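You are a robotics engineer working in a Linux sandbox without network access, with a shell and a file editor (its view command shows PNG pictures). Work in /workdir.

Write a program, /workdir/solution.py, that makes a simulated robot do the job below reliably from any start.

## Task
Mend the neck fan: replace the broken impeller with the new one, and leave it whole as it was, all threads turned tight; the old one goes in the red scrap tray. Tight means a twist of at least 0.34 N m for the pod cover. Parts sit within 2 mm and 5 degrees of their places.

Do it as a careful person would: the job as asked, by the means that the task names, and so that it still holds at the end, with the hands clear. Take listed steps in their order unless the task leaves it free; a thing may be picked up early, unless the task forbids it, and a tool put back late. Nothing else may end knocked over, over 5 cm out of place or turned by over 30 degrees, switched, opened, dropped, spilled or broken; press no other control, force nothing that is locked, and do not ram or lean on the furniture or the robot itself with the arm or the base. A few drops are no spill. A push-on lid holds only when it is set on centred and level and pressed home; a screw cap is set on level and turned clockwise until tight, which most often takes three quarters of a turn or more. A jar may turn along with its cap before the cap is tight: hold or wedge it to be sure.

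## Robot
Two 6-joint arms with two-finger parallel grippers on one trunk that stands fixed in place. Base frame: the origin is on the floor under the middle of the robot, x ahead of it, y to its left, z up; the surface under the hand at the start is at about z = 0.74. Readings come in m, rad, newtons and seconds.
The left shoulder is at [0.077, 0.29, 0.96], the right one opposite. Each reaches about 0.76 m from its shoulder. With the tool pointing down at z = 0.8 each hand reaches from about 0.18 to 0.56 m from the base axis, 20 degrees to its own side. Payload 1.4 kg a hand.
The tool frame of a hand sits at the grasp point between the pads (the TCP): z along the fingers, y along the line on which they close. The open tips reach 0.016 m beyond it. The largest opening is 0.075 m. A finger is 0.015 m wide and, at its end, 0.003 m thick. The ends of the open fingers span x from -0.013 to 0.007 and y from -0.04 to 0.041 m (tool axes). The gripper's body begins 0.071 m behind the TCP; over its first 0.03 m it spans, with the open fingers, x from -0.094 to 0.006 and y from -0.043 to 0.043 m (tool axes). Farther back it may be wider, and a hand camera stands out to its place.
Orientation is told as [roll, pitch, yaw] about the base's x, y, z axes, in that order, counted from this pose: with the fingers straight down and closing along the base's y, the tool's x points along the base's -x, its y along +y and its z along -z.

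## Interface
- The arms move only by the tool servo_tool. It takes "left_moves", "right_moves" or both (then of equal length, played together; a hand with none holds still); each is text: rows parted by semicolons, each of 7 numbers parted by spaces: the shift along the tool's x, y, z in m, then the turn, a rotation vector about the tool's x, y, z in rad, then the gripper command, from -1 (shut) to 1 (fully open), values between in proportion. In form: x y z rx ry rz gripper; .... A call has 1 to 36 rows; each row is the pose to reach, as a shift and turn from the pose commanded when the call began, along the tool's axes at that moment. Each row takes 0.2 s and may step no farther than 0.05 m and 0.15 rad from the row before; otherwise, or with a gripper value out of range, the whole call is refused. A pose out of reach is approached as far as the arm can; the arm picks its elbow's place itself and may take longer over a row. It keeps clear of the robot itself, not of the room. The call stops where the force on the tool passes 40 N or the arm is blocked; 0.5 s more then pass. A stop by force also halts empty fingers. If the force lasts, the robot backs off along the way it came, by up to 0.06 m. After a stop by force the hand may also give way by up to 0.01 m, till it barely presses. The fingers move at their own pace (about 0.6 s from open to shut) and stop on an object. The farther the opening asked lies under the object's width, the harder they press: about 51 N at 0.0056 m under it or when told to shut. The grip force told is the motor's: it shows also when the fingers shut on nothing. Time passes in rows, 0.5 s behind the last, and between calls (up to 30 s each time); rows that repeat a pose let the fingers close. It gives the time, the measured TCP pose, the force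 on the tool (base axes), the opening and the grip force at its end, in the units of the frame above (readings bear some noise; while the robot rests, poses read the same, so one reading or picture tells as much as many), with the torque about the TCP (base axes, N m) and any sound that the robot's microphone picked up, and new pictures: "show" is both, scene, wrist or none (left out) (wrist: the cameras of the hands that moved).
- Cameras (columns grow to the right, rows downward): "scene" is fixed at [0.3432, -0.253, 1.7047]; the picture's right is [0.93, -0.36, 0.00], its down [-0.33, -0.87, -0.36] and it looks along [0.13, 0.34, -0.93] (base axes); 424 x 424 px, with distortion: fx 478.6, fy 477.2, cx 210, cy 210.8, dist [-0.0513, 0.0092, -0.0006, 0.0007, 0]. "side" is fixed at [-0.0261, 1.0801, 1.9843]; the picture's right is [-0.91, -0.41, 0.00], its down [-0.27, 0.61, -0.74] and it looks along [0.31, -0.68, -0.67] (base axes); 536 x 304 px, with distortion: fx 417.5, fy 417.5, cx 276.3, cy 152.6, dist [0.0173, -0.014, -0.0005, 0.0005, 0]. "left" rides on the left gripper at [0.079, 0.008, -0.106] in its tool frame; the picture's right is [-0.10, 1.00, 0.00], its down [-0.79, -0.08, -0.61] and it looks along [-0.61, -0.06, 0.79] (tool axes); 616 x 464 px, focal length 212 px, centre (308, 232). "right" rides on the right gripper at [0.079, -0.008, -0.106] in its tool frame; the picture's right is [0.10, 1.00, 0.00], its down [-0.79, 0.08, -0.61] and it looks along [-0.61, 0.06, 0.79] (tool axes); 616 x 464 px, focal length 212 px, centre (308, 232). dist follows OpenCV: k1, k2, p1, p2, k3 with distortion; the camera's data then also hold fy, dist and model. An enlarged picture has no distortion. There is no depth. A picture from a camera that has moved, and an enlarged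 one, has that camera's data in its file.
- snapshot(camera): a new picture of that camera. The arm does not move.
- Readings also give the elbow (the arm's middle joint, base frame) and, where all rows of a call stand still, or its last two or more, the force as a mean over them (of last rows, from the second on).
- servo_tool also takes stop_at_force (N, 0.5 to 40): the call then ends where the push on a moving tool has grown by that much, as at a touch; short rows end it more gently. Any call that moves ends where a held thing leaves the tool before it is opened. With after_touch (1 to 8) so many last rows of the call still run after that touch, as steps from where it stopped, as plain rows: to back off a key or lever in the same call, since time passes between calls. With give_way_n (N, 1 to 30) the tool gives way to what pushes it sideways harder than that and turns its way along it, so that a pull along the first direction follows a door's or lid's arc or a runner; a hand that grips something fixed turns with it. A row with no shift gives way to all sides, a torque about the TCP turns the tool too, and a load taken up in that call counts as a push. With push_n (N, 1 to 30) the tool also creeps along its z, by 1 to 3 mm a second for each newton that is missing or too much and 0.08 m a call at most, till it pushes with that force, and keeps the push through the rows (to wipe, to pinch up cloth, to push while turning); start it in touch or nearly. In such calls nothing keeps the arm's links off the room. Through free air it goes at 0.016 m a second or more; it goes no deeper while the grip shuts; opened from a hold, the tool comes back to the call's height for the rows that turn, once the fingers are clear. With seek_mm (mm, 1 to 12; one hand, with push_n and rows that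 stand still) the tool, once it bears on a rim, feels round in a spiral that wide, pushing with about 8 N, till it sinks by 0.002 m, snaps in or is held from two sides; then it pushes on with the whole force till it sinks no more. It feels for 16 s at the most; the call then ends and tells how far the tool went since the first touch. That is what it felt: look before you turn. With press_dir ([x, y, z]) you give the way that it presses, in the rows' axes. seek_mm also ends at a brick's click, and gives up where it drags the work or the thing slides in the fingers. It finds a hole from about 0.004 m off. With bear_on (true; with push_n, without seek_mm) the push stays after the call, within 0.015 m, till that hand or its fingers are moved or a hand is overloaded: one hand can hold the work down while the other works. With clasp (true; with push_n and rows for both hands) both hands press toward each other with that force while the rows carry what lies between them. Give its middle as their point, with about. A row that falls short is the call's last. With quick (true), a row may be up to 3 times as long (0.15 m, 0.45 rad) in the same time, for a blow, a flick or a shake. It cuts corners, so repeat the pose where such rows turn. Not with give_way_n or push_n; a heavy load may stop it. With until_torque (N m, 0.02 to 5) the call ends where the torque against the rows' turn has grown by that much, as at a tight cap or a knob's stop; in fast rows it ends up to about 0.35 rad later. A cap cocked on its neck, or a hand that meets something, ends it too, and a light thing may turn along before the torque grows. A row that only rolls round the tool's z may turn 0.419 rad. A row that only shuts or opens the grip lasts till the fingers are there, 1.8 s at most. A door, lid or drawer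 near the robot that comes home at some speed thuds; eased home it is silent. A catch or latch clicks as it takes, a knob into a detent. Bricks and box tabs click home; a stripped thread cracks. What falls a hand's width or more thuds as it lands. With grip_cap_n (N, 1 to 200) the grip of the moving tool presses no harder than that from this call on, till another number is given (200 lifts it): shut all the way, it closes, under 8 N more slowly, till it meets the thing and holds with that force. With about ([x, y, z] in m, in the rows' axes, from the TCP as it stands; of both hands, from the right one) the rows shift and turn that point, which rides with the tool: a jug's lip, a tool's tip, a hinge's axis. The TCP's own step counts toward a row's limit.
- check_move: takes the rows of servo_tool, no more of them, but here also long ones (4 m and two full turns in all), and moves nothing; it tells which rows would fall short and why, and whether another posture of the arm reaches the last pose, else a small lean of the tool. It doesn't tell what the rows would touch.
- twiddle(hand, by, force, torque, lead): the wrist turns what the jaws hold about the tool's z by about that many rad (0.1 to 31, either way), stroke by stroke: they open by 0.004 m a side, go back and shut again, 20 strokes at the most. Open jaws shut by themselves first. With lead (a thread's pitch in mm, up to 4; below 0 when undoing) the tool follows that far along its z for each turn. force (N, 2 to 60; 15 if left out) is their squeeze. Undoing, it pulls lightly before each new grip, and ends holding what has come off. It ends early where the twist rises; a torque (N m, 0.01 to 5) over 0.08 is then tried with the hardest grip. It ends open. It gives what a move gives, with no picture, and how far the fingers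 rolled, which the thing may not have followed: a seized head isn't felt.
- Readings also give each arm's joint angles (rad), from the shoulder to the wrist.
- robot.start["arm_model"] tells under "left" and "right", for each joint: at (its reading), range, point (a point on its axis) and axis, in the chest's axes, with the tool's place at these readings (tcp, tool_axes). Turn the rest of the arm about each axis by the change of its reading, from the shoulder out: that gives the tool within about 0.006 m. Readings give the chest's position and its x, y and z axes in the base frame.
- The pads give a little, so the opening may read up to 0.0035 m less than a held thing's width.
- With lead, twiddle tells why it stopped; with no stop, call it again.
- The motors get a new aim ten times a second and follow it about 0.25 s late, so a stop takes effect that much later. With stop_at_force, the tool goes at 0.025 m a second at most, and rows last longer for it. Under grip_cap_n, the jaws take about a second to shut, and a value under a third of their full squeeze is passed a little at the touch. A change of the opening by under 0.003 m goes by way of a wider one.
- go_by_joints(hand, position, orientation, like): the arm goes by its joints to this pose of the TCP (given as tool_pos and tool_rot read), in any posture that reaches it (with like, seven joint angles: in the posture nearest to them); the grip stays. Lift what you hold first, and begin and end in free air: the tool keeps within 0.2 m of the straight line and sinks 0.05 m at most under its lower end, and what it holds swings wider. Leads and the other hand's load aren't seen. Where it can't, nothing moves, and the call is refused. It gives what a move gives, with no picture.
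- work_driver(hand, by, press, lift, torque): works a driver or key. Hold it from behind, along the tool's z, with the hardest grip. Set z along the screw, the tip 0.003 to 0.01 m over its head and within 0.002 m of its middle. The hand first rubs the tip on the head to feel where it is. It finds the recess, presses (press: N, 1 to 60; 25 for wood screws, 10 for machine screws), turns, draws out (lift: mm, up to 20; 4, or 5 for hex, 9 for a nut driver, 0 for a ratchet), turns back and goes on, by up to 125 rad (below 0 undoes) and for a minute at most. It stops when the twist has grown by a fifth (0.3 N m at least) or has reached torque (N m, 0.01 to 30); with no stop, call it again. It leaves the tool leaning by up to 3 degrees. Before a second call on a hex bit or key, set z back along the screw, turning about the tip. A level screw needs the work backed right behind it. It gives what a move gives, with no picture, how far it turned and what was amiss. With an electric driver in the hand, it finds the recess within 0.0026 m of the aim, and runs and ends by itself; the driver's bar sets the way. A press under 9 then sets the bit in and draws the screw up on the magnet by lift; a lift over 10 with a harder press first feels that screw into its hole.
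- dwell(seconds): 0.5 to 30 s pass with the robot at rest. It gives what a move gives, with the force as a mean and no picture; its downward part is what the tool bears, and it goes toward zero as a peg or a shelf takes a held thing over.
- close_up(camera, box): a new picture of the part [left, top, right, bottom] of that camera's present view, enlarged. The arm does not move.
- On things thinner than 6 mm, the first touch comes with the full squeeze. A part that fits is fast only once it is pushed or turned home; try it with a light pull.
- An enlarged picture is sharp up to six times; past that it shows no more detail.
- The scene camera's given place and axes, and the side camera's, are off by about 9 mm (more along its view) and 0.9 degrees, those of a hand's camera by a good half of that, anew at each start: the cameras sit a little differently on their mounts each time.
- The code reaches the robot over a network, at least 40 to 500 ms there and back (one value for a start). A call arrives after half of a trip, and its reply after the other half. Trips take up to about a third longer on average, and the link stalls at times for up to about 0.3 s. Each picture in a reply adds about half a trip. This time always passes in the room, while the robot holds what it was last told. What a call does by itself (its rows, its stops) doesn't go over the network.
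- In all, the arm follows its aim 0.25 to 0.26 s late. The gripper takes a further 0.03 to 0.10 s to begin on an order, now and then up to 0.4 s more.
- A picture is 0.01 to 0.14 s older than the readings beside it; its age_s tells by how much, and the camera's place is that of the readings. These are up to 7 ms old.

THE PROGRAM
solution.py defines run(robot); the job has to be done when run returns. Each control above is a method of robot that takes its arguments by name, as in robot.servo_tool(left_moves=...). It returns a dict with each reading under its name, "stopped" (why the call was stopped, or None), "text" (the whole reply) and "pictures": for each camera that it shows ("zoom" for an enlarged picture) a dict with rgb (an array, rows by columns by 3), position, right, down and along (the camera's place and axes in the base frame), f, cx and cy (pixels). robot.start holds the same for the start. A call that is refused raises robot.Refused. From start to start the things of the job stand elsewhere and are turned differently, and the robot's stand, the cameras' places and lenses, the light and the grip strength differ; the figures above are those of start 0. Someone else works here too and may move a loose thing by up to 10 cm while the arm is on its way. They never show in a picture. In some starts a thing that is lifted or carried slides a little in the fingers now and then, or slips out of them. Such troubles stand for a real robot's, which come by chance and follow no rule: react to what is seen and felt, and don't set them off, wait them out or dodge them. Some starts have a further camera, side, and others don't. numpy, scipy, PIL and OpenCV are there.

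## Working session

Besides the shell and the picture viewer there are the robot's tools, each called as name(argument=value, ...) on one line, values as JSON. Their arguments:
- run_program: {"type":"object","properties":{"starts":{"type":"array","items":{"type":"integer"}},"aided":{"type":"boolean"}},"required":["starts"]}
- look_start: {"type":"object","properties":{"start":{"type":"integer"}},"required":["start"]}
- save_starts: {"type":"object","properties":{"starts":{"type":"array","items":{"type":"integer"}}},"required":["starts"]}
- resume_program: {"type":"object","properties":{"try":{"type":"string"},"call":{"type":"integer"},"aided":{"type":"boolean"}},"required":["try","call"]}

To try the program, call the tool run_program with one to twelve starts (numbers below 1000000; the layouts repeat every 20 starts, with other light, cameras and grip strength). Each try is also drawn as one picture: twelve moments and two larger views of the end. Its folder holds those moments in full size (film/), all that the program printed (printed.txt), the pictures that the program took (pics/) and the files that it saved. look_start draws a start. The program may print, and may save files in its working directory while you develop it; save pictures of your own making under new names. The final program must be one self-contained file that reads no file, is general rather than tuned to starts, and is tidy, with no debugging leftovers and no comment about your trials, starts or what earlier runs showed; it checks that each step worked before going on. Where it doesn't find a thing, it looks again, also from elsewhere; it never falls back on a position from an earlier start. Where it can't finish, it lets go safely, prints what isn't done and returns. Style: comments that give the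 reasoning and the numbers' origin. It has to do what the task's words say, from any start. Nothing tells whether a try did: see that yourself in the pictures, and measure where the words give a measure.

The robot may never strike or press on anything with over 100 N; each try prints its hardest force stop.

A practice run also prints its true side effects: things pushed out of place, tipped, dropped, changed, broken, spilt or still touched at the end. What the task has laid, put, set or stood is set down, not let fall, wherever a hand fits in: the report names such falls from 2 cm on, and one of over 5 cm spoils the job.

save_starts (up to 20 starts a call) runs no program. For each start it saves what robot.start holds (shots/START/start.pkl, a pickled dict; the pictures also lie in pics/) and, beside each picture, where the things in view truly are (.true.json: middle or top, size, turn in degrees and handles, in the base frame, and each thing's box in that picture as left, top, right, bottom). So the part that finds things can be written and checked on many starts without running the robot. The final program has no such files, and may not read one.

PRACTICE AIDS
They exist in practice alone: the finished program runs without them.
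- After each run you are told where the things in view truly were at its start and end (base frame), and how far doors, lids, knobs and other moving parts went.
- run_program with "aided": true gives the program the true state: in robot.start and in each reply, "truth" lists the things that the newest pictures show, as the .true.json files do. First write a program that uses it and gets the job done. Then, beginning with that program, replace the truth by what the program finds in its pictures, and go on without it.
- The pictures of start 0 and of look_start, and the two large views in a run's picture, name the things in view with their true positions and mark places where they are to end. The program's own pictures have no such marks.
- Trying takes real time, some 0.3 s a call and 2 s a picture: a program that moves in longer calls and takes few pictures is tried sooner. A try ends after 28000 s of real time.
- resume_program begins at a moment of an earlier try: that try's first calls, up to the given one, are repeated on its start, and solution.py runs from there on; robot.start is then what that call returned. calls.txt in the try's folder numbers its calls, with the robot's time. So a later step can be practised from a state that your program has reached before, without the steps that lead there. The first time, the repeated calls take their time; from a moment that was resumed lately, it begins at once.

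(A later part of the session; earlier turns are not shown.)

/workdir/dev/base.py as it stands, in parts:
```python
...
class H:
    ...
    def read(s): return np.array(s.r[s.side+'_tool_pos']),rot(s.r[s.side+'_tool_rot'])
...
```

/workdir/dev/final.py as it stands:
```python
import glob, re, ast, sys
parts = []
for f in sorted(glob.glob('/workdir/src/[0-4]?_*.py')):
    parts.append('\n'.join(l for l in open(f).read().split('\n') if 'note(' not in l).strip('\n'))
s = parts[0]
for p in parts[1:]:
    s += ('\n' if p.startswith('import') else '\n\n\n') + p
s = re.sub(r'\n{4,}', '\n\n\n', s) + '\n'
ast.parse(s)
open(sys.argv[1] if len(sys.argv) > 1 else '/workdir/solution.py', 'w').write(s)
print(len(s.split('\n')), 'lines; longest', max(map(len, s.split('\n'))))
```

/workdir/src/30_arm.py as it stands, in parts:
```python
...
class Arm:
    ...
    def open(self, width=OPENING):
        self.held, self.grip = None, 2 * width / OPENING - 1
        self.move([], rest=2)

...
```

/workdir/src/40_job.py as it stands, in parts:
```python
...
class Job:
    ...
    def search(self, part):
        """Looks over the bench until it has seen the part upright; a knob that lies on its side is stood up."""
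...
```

```bash
cd /workdir && echo 1013; tail -50 runs/052_start1013/log.txt | cut -c1-170; echo; echo 1019; awk '$1>=68 && $1<=128' runs/052_start1019/log.txt | cut -c1-190
```

```text
1013
183 t266 locate cover [326.77 177.2  739.68] [31, 76] 0.76 -0.0045 || cov:354,175,752 y69 t0 knob:458,123,778 y-83 t0 old:531,-40,756 y-101 t0 new:458,123,768 y7 t0 body:
183 t266 hover [ 0.21 -0.74  1.51]
185 t268 locate cover [326.86 177.35 739.59] [30, 79] 0.78 -0.006 || cov:354,175,752 y69 t0 knob:458,123,778 y-83 t0 old:531,-40,756 y-101 t0 new:458,123,768 y7 t0 body:5
185 t268 hover [ 0.19  0.21 -0.37]
187 t270 locate cover [326.12 176.89 739.6 ] [39, 77] 0.83 -0.0039 || cov:354,175,752 y69 t0 knob:458,123,778 y-83 t0 old:531,-40,756 y-101 t0 new:458,123,768 y7 t0 body:
187 t270 round [ 0.78 -0.26  0.17]
188 t272 shut 0.0586 | F [-2.8  0.9  2.4] Mz -0.01 w 0.0586 tcp [325.36 179.3  766.08] cmd-read [-1.18  0.49 -0.13]
189 t273 carry [777.   777.   781.   787.59 787.59 795.71 795.71 795.71 795.71 795.71 795.71 795.71]
191 t278 grasp cover -0.0459 [0.64 0.14 0.43] 114 117 0.84
191 t278 depth 15.3673
192 t278 grasp cover -0.1308 [ 0.06 -0.02  0.02] 64 65 0.79
192 t278 pod [430.97 123.32 768.96] [-0.37 -0.31] [42, 28, 23, 46, 30, 16] 0.94 || cov:459,123,817 y138 t0 knob:458,123,778 y-83 t0 old:531,-40,756 y-101 t0 new:458,123,7
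194 t280 grasp cover -0.0315 [-0.01 -0.02  0.03] 114 115 0.82
194 t280 pod [431.66 125.59 768.51] [-0.38 -0.39] [0, 13, 14, 24, 28, 10] 0.82 || cov:457,119,789 y138 t0 knob:458,123,778 y-83 t0 old:531,-40,756 y-101 t0 new:458,123,76
194 t280 hover [ 1.9   3.96 -2.5 ]
196 t282 grasp cover -0.0485 [ 0.05 -0.02 -0.02] 113 113 0.81
196 t282 pod [431.3  125.74 768.66] [-0.39 -0.46] [0, 9, 20, 23, 28, 13] 0.8 || cov:459,123,786 y138 t0 knob:458,123,778 y-83 t0 old:531,-40,756 y-101 t0 new:458,123,768 
196 t282 hover [-0.4  -0.51  0.  ]
198 t286 on neck [ 0.84 -0.68  2.55] 0.336 | F [ 2.  -2.3  5.7] Mz 0.02 w 0.0586 tcp [429.05 124.43 797.25] cmd-read [0. 0. 0.]
199 t287 tw 10 0.06
200 t288 tw 20 0.14
201 t289 tw 30 0.1
202 t290 tw 40 0.07
203 t291 tw 50 0.1
204 t292 tw 60 0.07
205 t294 tw 70 0.11
206 t295 tw 80 0.08
209 t299 locate cover [429.49 123.57 769.15] [39, 75] 0.81 -0.0102 || cov:457,123,780 y58 t0 knob:457,123,778 y-83 t0 old:531,-40,756 y-101 t0 new:458,123,768 y7 t0 body:
211 t302 shut 0.0584 | F [ 5.3 -1.8  1.7] Mz 0.01 w 0.0584 tcp [425.83 123.03 795.21] cmd-read [-0.15 -0.47 -0.2 ]
212 t303 tw 90 0.2
213 t304 tw 92 0.21
214 t305 tw 94 0.2
215 t306 tw 96 0.27
216 t307 tw 98 0.28
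217 t308 tw 100 0.32
218 t309 tw 102 0.36
219 t310 tw 104 0.34
220 t311 tw 106 0.39
221 t312 tw 108 0.4
222 t313 tw 110 0.42
223 t314 tw 112 0.42
224 t315 tw 114 0.42
225 t316 tw 116 0.57
226 t317 tw 118 0.81
229 t320 locate cover [426.95 125.05 769.63] [32, 78] 0.79 -0.0065 || cov:454,123,780 y25 t0 knob:454,123,778 y-86 t0 old:531,-40,756 y-101 t0 new:454,123,768 y4 t0 body:
229 t320 cover seat [-4.35 -0.69  0.98]
229 t320 CHECKPOINT c6
231 t324 tray 0.9752 [ 0.51 -0.04] 60.0 || cov:454,123,780 y25 t0 knob:454,123,778 y-86 t0 old:531,-40,756 y-101 t0 new:454,123,768 y4 t0 body:522,183,769 y-92 t0 tray:53
231 t324 tan 1699.506
231 t324 CHECKPOINT c7

1019
70 t128 pod [455.43 125.36 767.71] [ 0.09 -0.17] [43, 29, 26, 38, 13, 16] 0.85 || cov:356,142,752 y65 t0 knob:458,123,778 y-88 t0 old:458,123,768 y-88 t0 new:355,2,752 y-156 t0 body:522,187,
72 t131 pod [455.81 125.1  767.75] [ 0.06 -0.19] [43, 29, 24, 35, 15, 16] 0.83 || cov:356,142,752 y65 t0 knob:458,123,778 y-88 t0 old:458,123,768 y-88 t0 new:355,2,752 y-156 t0 body:522,187,
72 t131 hover [-0.52 -1.33 -0.96]
74 t133 pod [456.25 124.93 768.11] [ 0.08 -0.21] [43, 28, 24, 37, 15, 15] 0.81 || cov:356,142,752 y65 t0 knob:458,123,778 y-88 t0 old:458,123,768 y-88 t0 new:355,2,752 y-156 t0 body:522,187,
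74 t133 hover [-0.17 -0.1   1.52]
76 t135 pod [455.87 125.19 767.8 ] [ 0.1  -0.15] [42, 28, 25, 39, 15, 16] 0.84 || cov:356,142,752 y65 t0 knob:458,123,778 y-88 t0 old:458,123,768 y-88 t0 new:355,2,752 y-156 t0 body:522,187,
76 t135 hover [-0.46  0.47  2.49]
78 t138 pod [456.03 125.37 768.26] [ 0.11 -0.19] [42, 29, 25, 39, 15, 14] 0.82 || cov:356,142,752 y65 t0 knob:458,123,778 y-88 t0 old:458,123,768 y-88 t0 new:355,2,752 y-156 t0 body:522,187,
78 t138 hover [-0.1   0.94  1.85]
80 t140 pod [455.18 125.39 767.88] [ 0.08 -0.17] [41, 29, 24, 38, 13, 15] 0.83 || cov:356,142,752 y65 t0 knob:458,123,778 y-88 t0 old:458,123,768 y-88 t0 new:355,2,752 y-156 t0 body:522,187,
80 t140 hover [-1.24 -0.42 -0.74]
82 t142 pod [455.76 125.36 768.38] [ 0.08 -0.14] [43, 29, 26, 39, 15, 16] 0.84 || cov:356,142,752 y65 t0 knob:458,123,778 y-88 t0 old:458,123,768 y-88 t0 new:355,2,752 y-156 t0 body:522,187,
82 t142 hover [0.24 0.43 1.69]
84 t145 pod [455.67 125.53 768.59] [ 0.09 -0.12] [42, 27, 24, 39, 15, 16] 0.81 || cov:356,142,752 y65 t0 knob:458,123,778 y-88 t0 old:458,123,768 y-88 t0 new:355,2,752 y-156 t0 body:522,187,
84 t145 hover [0.54 0.68 1.61]
86 t147 pod [455.59 125.36 768.51] [ 0.06 -0.15] [42, 28, 25, 39, 15, 16] 0.84 || cov:356,142,752 y65 t0 knob:458,123,778 y-88 t0 old:458,123,768 y-88 t0 new:355,2,752 y-156 t0 body:522,187,
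86 t147 hover [-0.03  0.13  0.21]
88 t149 pod [456.13 125.19 767.91] [ 0.01 -0.11] [43, 29, 25, 41, 19, 15] 0.86 || cov:356,142,752 y65 t0 knob:458,123,778 y-88 t0 old:458,123,768 y-88 t0 new:355,2,752 y-156 t0 body:522,187,
88 t149 round [0.09 0.02 2.28]
91 t153 pod [455.73 125.43 768.44] [ 0.15 -0.21] [42, 28, 25, 39, 15, 16] 0.82 || cov:356,142,752 y65 t0 knob:458,123,778 y-88 t0 old:458,123,768 y-88 t0 new:355,2,752 y-156 t0 body:522,187,
91 t153 hover [ 0.11  0.09 -0.67]
93 t155 pod [455.73 125.18 768.01] [ 0.05 -0.21] [42, 28, 26, 40, 13, 16] 0.85 || cov:356,142,752 y65 t0 knob:458,123,778 y-88 t0 old:458,123,768 y-88 t0 new:355,2,752 y-156 t0 body:522,187,
93 t155 hover [ 0.32 -0.47 -2.27]
95 t158 pod [456.02 125.06 767.8 ] [ 0.11 -0.21] [43, 28, 26, 40, 15, 16] 0.85 || cov:356,142,752 y65 t0 knob:458,123,778 y-88 t0 old:458,123,768 y-88 t0 new:355,2,752 y-156 t0 body:522,187,
95 t158 hover [ 1.11  0.4  -0.35]
97 t160 pod [456.1  124.83 767.7 ] [ 0.06 -0.1 ] [41, 30, 26, 39, 14, 16] 0.85 || cov:356,142,752 y65 t0 knob:458,123,778 y-88 t0 old:458,123,768 y-88 t0 new:355,2,752 y-156 t0 body:522,187,
97 t160 hover [-0.62 -0.78 -0.76]
99 t162 pod [455.76 125.29 767.63] [ 0.11 -0.19] [42, 27, 25, 38, 17, 13] 0.81 || cov:356,142,752 y65 t0 knob:458,123,778 y-88 t0 old:458,123,768 y-88 t0 new:355,2,752 y-156 t0 body:522,187,
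99 t162 round [0.06 0.25 1.43]
102 t166 pod [456.12 124.98 768.26] [ 0.07 -0.15] [43, 29, 25, 37, 15, 16] 0.82 || cov:356,142,752 y65 t0 knob:458,123,778 y-88 t0 old:458,123,768 y-88 t0 new:355,2,752 y-156 t0 body:522,187
102 t166 hover [ 1.    0.82 -1.35]
104 t168 pod [455.56 125.2  767.82] [ 0.05 -0.23] [41, 29, 26, 39, 13, 16] 0.85 || cov:356,142,752 y65 t0 knob:458,123,778 y-88 t0 old:458,123,768 y-88 t0 new:355,2,752 y-156 t0 body:522,187
104 t168 hover [-0.86  0.29 -3.71]
106 t170 pod [455.65 125.42 767.69] [ 0.03 -0.21] [43, 28, 27, 36, 14, 15] 0.84 || cov:356,142,752 y65 t0 knob:458,123,778 y-88 t0 old:458,123,768 y-88 t0 new:355,2,752 y-156 t0 body:522,187
106 t170 hover [-1.17 -0.18 -2.25]
108 t173 pod [455.48 125.33 767.88] [ 0.08 -0.17] [41, 28, 26, 37, 14, 16] 0.83 || cov:356,142,752 y65 t0 knob:458,123,778 y-88 t0 old:458,123,768 y-88 t0 new:355,2,752 y-156 t0 body:522,187
108 t173 hover [-1.25 -0.68 -2.06]
110 t175 pod [456.04 125.26 768.24] [ 0.11 -0.17] [43, 29, 23, 39, 15, 15] 0.82 || cov:356,142,752 y65 t0 knob:458,123,778 y-88 t0 old:458,123,768 y-88 t0 new:355,2,752 y-156 t0 body:522,187
110 t175 hover [0.31 0.94 1.63]
112 t177 pod [455.48 125.5  767.89] [ 0.12 -0.2 ] [42, 28, 24, 39, 14, 15] 0.83 || cov:356,142,752 y65 t0 knob:458,123,778 y-88 t0 old:458,123,768 y-88 t0 new:355,2,752 y-156 t0 body:522,187
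112 t177 hover [-0.24  0.27  0.46]
114 t180 pod [455.96 125.14 767.62] [ 0.01 -0.12] [43, 28, 26, 40, 17, 11] 0.82 || cov:356,142,752 y65 t0 knob:458,123,778 y-88 t0 old:458,123,768 y-88 t0 new:355,2,752 y-156 t0 body:522,187
114 t180 round [ 0.26 -0.12  1.6 ]
117 t183 pod [455.75 125.45 768.4 ] [ 0.06 -0.23] [42, 28, 25, 41, 15, 16] 0.83 || cov:356,142,752 y65 t0 knob:458,123,778 y-88 t0 old:458,123,768 y-88 t0 new:355,2,752 y-156 t0 body:522,187
117 t183 hover [-0.57 -0.36 -0.74]
119 t186 pod [455.57 125.72 767.99] [ 0.08 -0.18] [42, 29, 26, 41, 15, 16] 0.84 || cov:356,142,752 y65 t0 knob:458,123,778 y-88 t0 old:458,123,768 y-88 t0 new:355,2,752 y-156 t0 body:522,187
119 t186 hover [1.35 1.14 0.32]
121 t188 pod [455.44 125.44 767.88] [ 0.07 -0.2 ] [42, 28, 26, 40, 14, 15] 0.84 || cov:356,142,752 y65 t0 knob:458,123,778 y-88 t0 old:458,123,768 y-88 t0 new:355,2,752 y-156 t0 body:522,187
121 t188 hover [ 0.23 -0.31 -0.74]
123 t190 pod [456.06 124.87 767.66] [-0.01 -0.12] [43, 27, 23, 42, 18, 15] 0.84 || cov:356,142,752 y65 t0 knob:458,123,778 y-88 t0 old:458,123,768 y-88 t0 new:355,2,752 y-156 t0 body:522,187
123 t190 round [-0.25  0.36  2.54]
125 t192 TROUBLE the knob could not be gripped cov:356,142,752 y65 t0 knob:458,123,778 y-88 t0 old:458,123,768 y-88 t0 new:355,2,752 y-156 t0 body:522,187,769 y-88 t0 tray:488,-11,755 y-155 
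126 t198 choice knob right 0.0 32.0 5.9042
128 t204 pod [456.71 124.15 767.83] [ 0.11 -0.18] [41, 31, 25, 40, 13, 16] 0.86 || cov:356,142,752 y65 t0 knob:458,123,778 y-88 t0 old:458,123,768 y-88 t0 new:355,2,752 y-156 t0 body:522,187
```

```bash
cd /workdir && grep -n "def grip" -A26 src/40_job.py | head -40; grep -n "def close_on" -A22 src/40_job.py; grep -n "def sink" -A22 src/40_job.py; grep -n "def hover" -A32 src/40_job.py; grep -n "def measure" -A22 src/40_job.py
```

```text
427:    def grip(self, part, arm, yaw, lean):
428-        """Lowers the open fingers round a part and shuts them. False: it is not there."""
429-        def wanted():
430-            return raised(part.tool(part.place, yaw, lean), above) if self.measure(arm, part) else None
431-
432-        above, leeway = part.depth + 4 * MM, np.array([2.2, 2.2, 1.4 if part is self.knob else 2.2]) * MM
433-        arm.grip = 2 * part.opening / OPENING - 1
434-        self.use(arm).travel(raised(part.tool(part.place, yaw, lean), above + 0.012), TRAVEL)
435-        goal = wanted()
436-        for _ in range(4):
437-            if goal is not None:
438-                goal = self.hover(arm, goal, wanted, 0.8 * MM if part is self.knob else 1.2 * MM)
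439-            if goal is None:
440-                return False
441-            self.sink(arm, goal, above)
442-            seen = wanted()
443-            miss = np.inf if seen is None else np.abs((raised(arm.tool, above) - seen)[:3, 3] / leeway).max()
444-            note("round", seen is not None and (raised(arm.tool, above) - seen)[:3, 3] / MM)
445-            if miss < 1 and self.close_on(arm, part, yaw):
446-                return True
447-            arm.go(goal, 5 * MM)
448-        raise Trouble("the %s could not be gripped" % part.name)
449-
450-    def holding(self, arm, place, yaw):
451-        """The tool pose that stands the held part upright at this place."""
452-        return upright(*place, yaw) @ inv(arm.grasp)
453-
--
526:        def grip_for(arms, place, top, leans):
527-            for arm, (lean, last), yaw in product(arms, np.array(leans) * DEG, (top, top + np.pi)):
528-                lifts_top = (last > lean) == (yaw == top)
529-                if (lifts_top or last == lean) and room_for(arm, fallen.tool(place, yaw, lean), place):
530-                    return arm, yaw, lean, last
531-            return None
532-
533-        knob, fallen, heights = self.knob, self.fallen, ndimage.maximum_filter(self.relief(self.knob), 5)
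534-        swings, level = [(-32, 42), (42, -32), (-24, 42), (34, -32)], [(lean, lean) for lean in (10, 20, 0, 30)]
535-        arms = sorted(self.arms, key=lambda arm: norm(arm.foot - fallen.place[:2]))
536-        arm, yaw, lean, _ = grip_for(arms, fallen.place, fallen.yaw, level) or self.out_of_reach(fallen)
537-        self.use(arm).travel(raised(fallen.tool(fallen.place, yaw, lean), 0.02), TRAVEL)
416:    def close_on(self, arm, part, yaw):
417-        """Shuts the fingers; they hold the part if they stop at its width."""
418-        arm.shut(part.force)
419-        note("shut", arm.width, arm=arm)
420-        if abs(arm.width - 2 * part.radius) > 4 * MM:
421-            arm.open(part.opening)
422-            return False
423-        arm.held, arm.grasp = part, inv(arm.tool) @ upright(*part.place, yaw)
424-        arm.grasp[1, 3] = 0  # the fingers centre it
425-        return True
426-
427-    def grip(self, part, arm, yaw, lean):
428-        """Lowers the open fingers round a part and shuts them. False: it is not there."""
429-        def wanted():
430-            return raised(part.tool(part.place, yaw, lean), above) if self.measure(arm, part) else None
431-
432-        above, leeway = part.depth + 4 * MM, np.array([2.2, 2.2, 1.4 if part is self.knob else 2.2]) * MM
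433-        arm.grip = 2 * part.opening / OPENING - 1
434-        self.use(arm).travel(raised(part.tool(part.place, yaw, lean), above + 0.012), TRAVEL)
435-        goal = wanted()
436-        for _ in range(4):
437-            if goal is not None:
438-                goal = self.hover(arm, goal, wanted, 0.8 * MM if part is self.knob else 1.2 * MM)
401:    def sink(self, arm, goal, depth, step=3 * MM):
402-        """Goes straight down from a hover. The first joint eases back into its play, so it passes no jitter on."""
403-        arm.move(line(goal, arm.aside(-0.7 * MM) @ raised(goal, -depth), step), free=False)
404-
405-    def measure(self, arm, part):
406-        """Updates where a part is. False: it is no longer there."""
407-        if part.fitted and part is not self.cover:
408-            self.see_pod(arm)
409-            part.place = self.pod + part.seat * UP
410-            return True
411-        place = self.locate(arm, part, part.place)
412-        if place is not None:
413-            part.place = place
414-        return place is not None
415-
416-    def close_on(self, arm, part, yaw):
417-        """Shuts the fingers; they hold the part if they stop at its width."""
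418-        arm.shut(part.force)
419-        note("shut", arm.width, arm=arm)
420-        if abs(arm.width - 2 * part.radius) > 4 * MM:
421-            arm.open(part.opening)
422-            return False
423-        arm.held, arm.grasp = part, inv(arm.tool) @ upright(*part.place, yaw)
384:    def hover(self, arm, goal, wanted, tolerance):
385-        """Brings the hand to the pose that wanted() measures, and returns the aim that brings it there.
386-
387-        Every move ends about 0.5 mm off at random, so the aim is a mean over several approaches."""
388-        arm.trust = 0
389-        for count in range(1, 9):
390-            arm.settle(goal)
391-            measured = wanted()
392-            if measured is None:
393-                return None
394-            change, miss = gap(goal, measured), (measured - arm.tool)[:3, 3]
395-            goal = goal @ nudge(change / (min(count, 3) if norm(change[3:]) < 1.5 * MM else 1))
396-            note("hover", miss / MM)
397-            if count > 1 and norm(miss[:2]) < tolerance * (1 + 0.1 * count) and abs(miss[2]) < 1.5 * MM:
398-                break
399-        return goal
400-
401-    def sink(self, arm, goal, depth, step=3 * MM):
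402-        """Goes straight down from a hover. The first joint eases back into its play, so it passes no jitter on."""
403-        arm.move(line(goal, arm.aside(-0.7 * MM) @ raised(goal, -depth), step), free=False)
404-
405-    def measure(self, arm, part):
406-        """Updates where a part is. False: it is no longer there."""
407-        if part.fitted and part is not self.cover:
408-            self.see_pod(arm)
409-            part.place = self.pod + part.seat * UP
410-            return True
411-        place = self.locate(arm, part, part.place)
412-        if place is not None:
413-            part.place = place
414-        return place is not None
415-
416-    def close_on(self, arm, part, yaw):
405:    def measure(self, arm, part):
406-        """Updates where a part is. False: it is no longer there."""
407-        if part.fitted and part is not self.cover:
408-            self.see_pod(arm)
409-            part.place = self.pod + part.seat * UP
410-            return True
411-        place = self.locate(arm, part, part.place)
412-        if place is not None:
413-            part.place = place
414-        return place is not None
415-
416-    def close_on(self, arm, part, yaw):
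417-        """Shuts the fingers; they hold the part if they stop at its width."""
418-        arm.shut(part.force)
419-        note("shut", arm.width, arm=arm)
420-        if abs(arm.width - 2 * part.radius) > 4 * MM:
421-            arm.open(part.opening)
422-            return False
423-        arm.held, arm.grasp = part, inv(arm.tool) @ upright(*part.place, yaw)
424-        arm.grasp[1, 3] = 0  # the fingers centre it
425-        return True
426-
427-    def grip(self, part, arm, yaw, lean):
```

```bash
cd /workdir && awk '$1>=125 && $1<=150' runs/052_start1019/log.txt | cut -c1-130; python3 - <<'EOF'
import glob,re
for d in sorted(glob.glob('runs/03[45]_*')+glob.glob('runs/047_*')+glob.glob('runs/052_*')):
    try: L=open(d+'/log.txt').read().splitlines()
    except: continue
    out=[];part=None
    for l in L:
        m=re.search(r' choice (\w+) (\w+) (\S+) (\S+)',l)
        if m: part=m.group(1)+':'+m.group(2)[0]+m.group(4)[:3]
        m=re.search(r' round \[(.*?)\]',l)
        if m and part and part.startswith('knob'):
            v=[float(x) for x in m.group(1).split()]
            out.append('%s %+.1f'%(part,v[2]))
    print(d[5:],' | '.join(out))
EOF
```

```text
125 t192 TROUBLE the knob could not be gripped cov:356,142,752 y65 t0 knob:458,123,778 y-88 t0 old:458,123,768 y-88 t0 new:355,2,7
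126 t198 choice knob right 0.0 32.0 5.9042
128 t204 pod [456.71 124.15 767.83] [ 0.11 -0.18] [41, 31, 25, 40, 13, 16] 0.86 || cov:356,142,752 y65 t0 knob:458,123,778 y-88 t0
130 t206 pod [455.64 125.25 767.63] [ 0.04 -0.1 ] [43, 29, 25, 40, 14, 16] 0.86 || cov:356,142,752 y65 t0 knob:458,123,778 y-88 t0
130 t206 hover [-0.58 -0.07 -3.01]
132 t209 pod [455.32 125.51 767.61] [ 0.12 -0.15] [42, 30, 25, 37, 15, 15] 0.82 || cov:356,142,752 y65 t0 knob:458,123,778 y-88 t0
132 t209 hover [-0.11  0.77  0.24]
134 t211 pod [456.08 124.89 767.49] [ 0.07 -0.13] [43, 25, 24, 40, 17, 15] 0.82 || cov:356,142,752 y65 t0 knob:458,123,778 y-88 t0
134 t211 round [-0.26 -0.25  0.03]
135 t214 shut 0.0115 | F [-5.7 -6.   2.4] Mz 0.01 w 0.0115 tcp [452.04 120.58 797.47] cmd-read [0.17 0.27 0.42]
138 t222 hold [-7.1  5.9 21.5] | F [-7.1  5.9 21.5] Mz -0.12 w 0.0001 tcp [455.63 230.93 806.72] cmd-read [0. 0. 0.]
139 t224 ! heard: pop
139 t224 pull heard: pop | F [ 2.   2.3 -1.8] Mz -0.03 w 0.0115 tcp [452.44 120.68 806.59] cmd-read [-0. -0. -0.]
144 t234 parking knob
144 t234 carry [787. 787. 787. 787. 787. 782. 782.]
146 t236 spot [0.38 0.07] 0.0 || cov:356,142,752 y65 t0 knob:385,68,793 y-87 t1 old:458,123,768 y-88 t0 new:355,2,752 y-156 t0 bod
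147 t236 grasp knob 0.4784 [-0.1  -0.05 -0.  ] 72 73 0.86
149 t242 set knob [ 0.35  0.37 -1.57] | F [-1.  -0.8  4.6] Mz 0.02 w 0.0114 tcp [380.23  69.9  769.37] cmd-read [0. 0. 0.]
034_start124 knob:r20. +0.9 | knob:l20. +0.4
034_start127 knob:r24. -0.2 | knob:l20. -0.6
034_start130 knob:r20. -0.8 | knob:r20. +0.8
034_start131 knob:r24. -0.5 | knob:l20. +0.4
034_start132 knob:r32. -1.1 | knob:l20. +0.8
034_start133 knob:r28. +2.7 | knob:r28. +3.4 | knob:r28. +1.2 | knob:l20. +0.3
034_start134 knob:r20. -0.2 | knob:r20. +0.6
034_start135 knob:r24. +1.9 | knob:r24. +1.2 | knob:l20. -0.6 | knob:l20. +0.5
034_start136 knob:r28. -0.3 | knob:l20. +0.9
034_start137 knob:r28. +2.2 | knob:r28. +1.9 | knob:r28. -0.1 | knob:l20. +0.7
034_start138 knob:r20. +0.3 | knob:r20. +1.1
034_start139 knob:r32. +1.4 | knob:l20. -0.5
035_start140 knob:r24. +0.7 | knob:l20. +3.0 | knob:l20. +1.1
035_start141 knob:r20. +0.6 | knob:r20. +0.8
035_start142 knob:r20. +1.7 | knob:r20. +2.4 | knob:r20. +0.9 | knob:l20. +0.8
035_start143 knob:r28. -0.5 | knob:l20. +1.3
035_start144 knob:r20. +1.6 | knob:r20. +2.0 | knob:r20. +0.8 | knob:l20. -0.2
035_start145 knob:r20. +0.6 | knob:r20. +0.3
035_start146 knob:r24. -0.8 | knob:l20. -0.6
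035_start147 knob:r24. -0.8 | knob:r24. -0.3
035_start148 knob:r20. -1.0 | knob:l20. +0.7
035_start149 knob:r20. +0.4 | knob:l20. -0.1
035_start150 knob:r20. -0.5 | knob:r20. +0.1
035_start151 knob:r24. -2.1 | knob:r24. +2.3 | knob:r24. +0.8 | knob:l20. +0.3
047_start160 knob:r24. +0.9 | knob:l20. +1.7 | knob:l20. +0.9
047_start161 knob:r20. +0.9 | knob:r20. -0.8
047_start162 knob:r20. +1.5 | knob:r20. +2.3 | knob:r20. +0.6 | knob:l20. -0.9
047_start163 knob:r28. +0.3 | knob:l20. -0.1
047_start164 knob:r20. +0.6 | knob:l20. +1.1
047_start165 knob:r20. +0.6 | knob:r20. +0.5
047_start166 knob:r24. +1.1 | knob:l20. +0.2
047_start167 knob:r24. +0.2 | knob:l20. +0.8
047_start168 knob:r20. -3.7 | knob:r20. +0.9 | knob:l20. -1.1
047_start169 knob:r20. -0.1 | knob:l20. +0.8
047_start170 knob:r20. -0.1 | knob:r20. +1.1
047_start171 knob:r24. -0.3 | knob:l20. +0.6
052_start1013 knob:r28. +0.9 | knob:l20. +0.1
052_start1019 knob:r32. +2.3 | knob:r32. +1.4 | knob:r32. +1.6 | knob:r32. +2.5 | knob:r32. +0.0 | knob:l20. +0.0
```

```bash
cd /workdir && sed -n '/def meets_trunk/,$p' src/30_arm.py; sed -n 1,75p src/40_job.py
```

```text
    def meets_trunk(self, tool):
        """Only the robot knows its own shape, so it is asked about poses near it, with 6 mm to spare."""
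        if (apply(tool, HAND_ENDS)[:, 0] > CLEAR_OF_TRUNK).all():
            return False
        nearer = self.chain(self.readings_for(shift(-6 * MM, 0, 0) @ tool, self.zero)[0])[0]
        return "body" in self.robot.check_move(**self.worded([nearer]))["text"]

    def worded(self, rows):
        """Poses, as the robot reads them, in the form that its controls take."""
        steps = (gap(self.command, row) for row in rows)
        return {self.side + "_moves": "; ".join(" ".join("%.6f" % value for value in (*step[3:], *step[:3], self.grip))
                                                for step in steps)}

    def move(self, way, rest=1, free=True, **options):
        """Goes through true tool poses, a row each, and repeats the last row rest times.

        Rows count from the robot's last command, which is not told. self.command is the reading at
        which that command lets the arm rest, and every move through free air corrects it."""
        rows, last, seed = [], self.command, self.joints
        for goal in way:
            seed, reached = self.readings_for(goal, seed)
            if not reached:
                raise Trouble("a pose is out of the %s arm's reach" % self.side)
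            rows += line(last, self.chain(seed)[0], 0.045, 0.14)
            last = rows[-1]
        rows += [last] * rest
        self.stopped = None
        while rows and not self.stopped:
            batch, rows = rows[:36], rows[36:]
            self.take(self.robot.servo_tool(**self.worded(batch), **options))
            self.command = batch[-1]
        self.parked = False
        miss = gap(self.command, self.read)
        if self.stopped or "push_n" in options:
            self.command, self.trust = self.read, 0
        elif free and way:
            self.trust = min(self.trust + 1, 3) if norm(miss[3:]) < 4 * MM else 1
            self.command = self.command @ nudge(miss / self.trust)
        if self.held and self.width < 2 * self.held.radius - 6 * MM:  # the pads give by 3.5 mm at most
            part, self.held = self.held, None
            part.place, part.lost = (self.tool @ self.grasp)[:3, 3], True
            raise Trouble("the %s slipped out of the fingers" % part.name)

    def go(self, goal, step=0.03):
        """Goes straight to a pose through free air, and makes sure that it is there."""
        for _ in range(3):
            self.move(line(self.tool, goal, step))
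            if norm(gap(self.tool, goal)[3:]) < 5 * MM:
                return
            if self.stopped and norm(self.force) > 25:
                break
        raise Trouble("the %s hand is held up on its way" % self.side)

    def travel(self, goal, height):
        """Goes up, across with the tool's middle at this height or more, and down."""
        start = self.tool
        first, second = (raised(end, max(0, height - end[2, 3])) for end in (start, goal))
        way = line(start, first, 0.015) + [first] + line(first, second) + [second] + line(second, goal, 0.015)
        self.move(way)
        if norm(gap(self.tool, goal)[3:]) > 5 * MM:
            self.go(raised(self.tool, max(0, height - self.tool[2, 3])))
            self.go(second)
            self.go(goal)

    def aside(self, distance):
        """A shift across the arm's heading, which its first joint makes alone."""
        heading = self.heading(self.tool[:3, 3])
        return shift(-distance * np.sin(heading), distance * np.cos(heading), 0)

    def settle(self, goal):
        """Comes to a pose from above and from one side, so that play and friction always lie the same way."""
        back = self.aside(-3.5 * MM) @ raised(goal, 4 * MM)
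        self.move(line(self.tool, back, 0.015) + [back, raised(goal, 3 * MM), goal])

    def press(self, force, rows=5, **options):
        down = [float(value) for value in self.read[:3, :3].T @ -UP]
        self.move([], rest=rows, push_n=force, press_dir=down, **options)

    def open(self, width=OPENING):
        self.held, self.grip = None, 2 * width / OPENING - 1
        self.move([], rest=2)

    def shut(self, force):
        self.grip, self.sounds = -1.0, ""
        self.move([], rest=4, grip_cap_n=force)

    def look(self, point=None, radius=None):
        """The hand camera's whole view, or a close-up that shows so much round a point."""
        if point is None:
            picture = self.robot.snapshot(camera=self.side)["pictures"][self.side]
        else:
            x, y, depth = apply(inv(self.tool @ self.mount), point)
            half = np.clip(212 * radius / depth, 39, 231) * np.array([616 / 464, 1])  # 39: six times enlarged
            middle = np.clip(212 * np.array([x, y]) / depth + [308, 232], half, [616, 464] - half)
            box = [float(value) for value in (*(middle - half), *(middle + half))]
            picture = self.robot.close_up(camera=self.side, box=box)["pictures"]["zoom"]
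        view = View(picture, self.white)
        view.camera = self.tool @ self.mount
        for solid in hand_solids(self.width):
            view.hide(apply(self.tool, solid))
        return view


# ---------------------------------------------------------------- the parts

class Part:
    """A round part. Its axes have their origin in the middle of its underside.

    seat is that origin's height in the pod's axes. The fingertips' corner takes the part depth under
    its top and back before its axis, with the fingers open by opening, and squeezes with force."""

    def __init__(self, name, marks, radius, height, seat, depth, back, opening, force):
        self.name, self.marks, self.radius, self.height, self.seat = name, marks, radius * MM, height * MM, seat * MM
        self.depth, self.back, self.opening, self.force = depth * MM, back * MM, opening * MM, force
        self.place = None  # where it was last seen or left
        self.yaw = 0.0
        self.fitted = False  # whether it is on the pod
        self.lost = False  # whether it has slipped out of a hand and not been seen since

    def tool(self, place, yaw, lean):
        """The tool pose that grips the part where it stands upright."""
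        return upright(*place, yaw) @ hand_at(-self.back, 0, self.height - self.depth, 0, lean)

    def solid(self, matrix):
        return apply(matrix, np.r_[ring(self.radius, 0, 24).points, ring(self.radius, self.height, 24).points])


# Leaning the fingers outward lengthens the reach and gives the camera a good view into the pod,
# but it lowers the camera; so the first lean that serves is taken.
LEANS = np.array([20, 24, 28, 32, 14, 36, 8, 40]) * DEG
TRAVEL = 0.85  # the empty hand crosses over the fan boxes with its middle this high
# How far a thing may be from where it is thought to be: three turns, then three shifts.
STANDING = spread(0.5 * DEG, 0.5 * DEG, 1e-4, 5 * MM, 5 * MM, 2 * MM)
ROLLED = spread(0.5 * DEG, 0.5 * DEG, 15 * DEG, 5 * MM, 5 * MM, 2 * MM)
ON_SHAFT = spread(1 * DEG, 1 * DEG, 1e-4, 0.5 * MM, 0.5 * MM, 4 * MM)
SLID = spread(0.5 * DEG, 2 * DEG, 1e-4, 2 * MM, 0.5 * MM, 2 * MM)  # the pads fix only what lies across them
UNMOVED = spread(0.1 * DEG, 0.1 * DEG, 1e-4, 0.1 * MM, 0.1 * MM, 0.1 * MM)
GOOD = 0.55  # share of a thing's marks that must lie on edges: true fits have 0.6 to 0.95
# The twist reads up to 0.14 N m while the thread runs and up to 0.5 N m over its last 30 degrees; then the thread
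# stops dead. This reading is only reached at that stop, and less the wrist's friction it is well over the 0.34 asked.
TIGHT = 0.62
PITCH = 4 * MM
STILL_FAST = 120 * DEG  # the thread lets go about 160 degrees from tight


class Job:
    def __init__(self, robot):
        self.robot = robot
        self.arms = [Arm(robot, "right"), Arm(robot, "left")]
        # The knob stands only 8 mm proud of the impeller, and the impeller 9 mm proud of the pod's neck.
        self.cover = Part("cover", cover_marks, 30, 24, 0, depth=15, back=5, opening=75, force=40)
        self.knob = Part("knob", knob_marks, 6.5, 21, -1, depth=7, back=3, opening=18, force=35)
        self.old = Part("broken impeller", impeller_marks, 20, 24, -12, depth=7, back=3, opening=52, force=15)
        self.new = Part("new impeller", impeller_marks, 20, 24, -12, depth=9.5, back=3, opening=52, force=15)
        self.fallen = Part("fallen knob", lying_knob_marks, 6.5, 13, 0, depth=10.5, back=0, opening=26, force=25)
        self.parts = [self.cover, self.knob, self.old, self.new]
        self.fan = self.pod = self.other_pod = self.tray = None
        self.undone = 0  # how far the cover has been unscrewed
        self.shown = self.bare = np.zeros(GRID.shape[:2], bool)  # cells that any view has shown, and shown bare

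    # ------------------------------------------------------------ getting to know the bench

    def park(self, arm):
        if not arm.parked:
            arm.travel(hand_at(0.26, 1.2 * arm.foot[1], 0.94, 0, 10 * DEG), TRAVEL)
            arm.parked = True

    def use(self, arm):
        """Only one hand is at the fan at a time, but for holding it down."""
        for other in self.arms:
            if other is not arm:
                self.park(other)
        return arm

    def vantage(self, arm, place, height, yaw, least_lean=0):
        """A pose from which the camera, so high over the bench, has this place above the fingertips in its view."""
```

```bash
cd /workdir && python3 dev/final.py && cmp solution.py runs/048_start1012/solution.py && echo identical
```

```text
1681 lines; longest 120
identical
```

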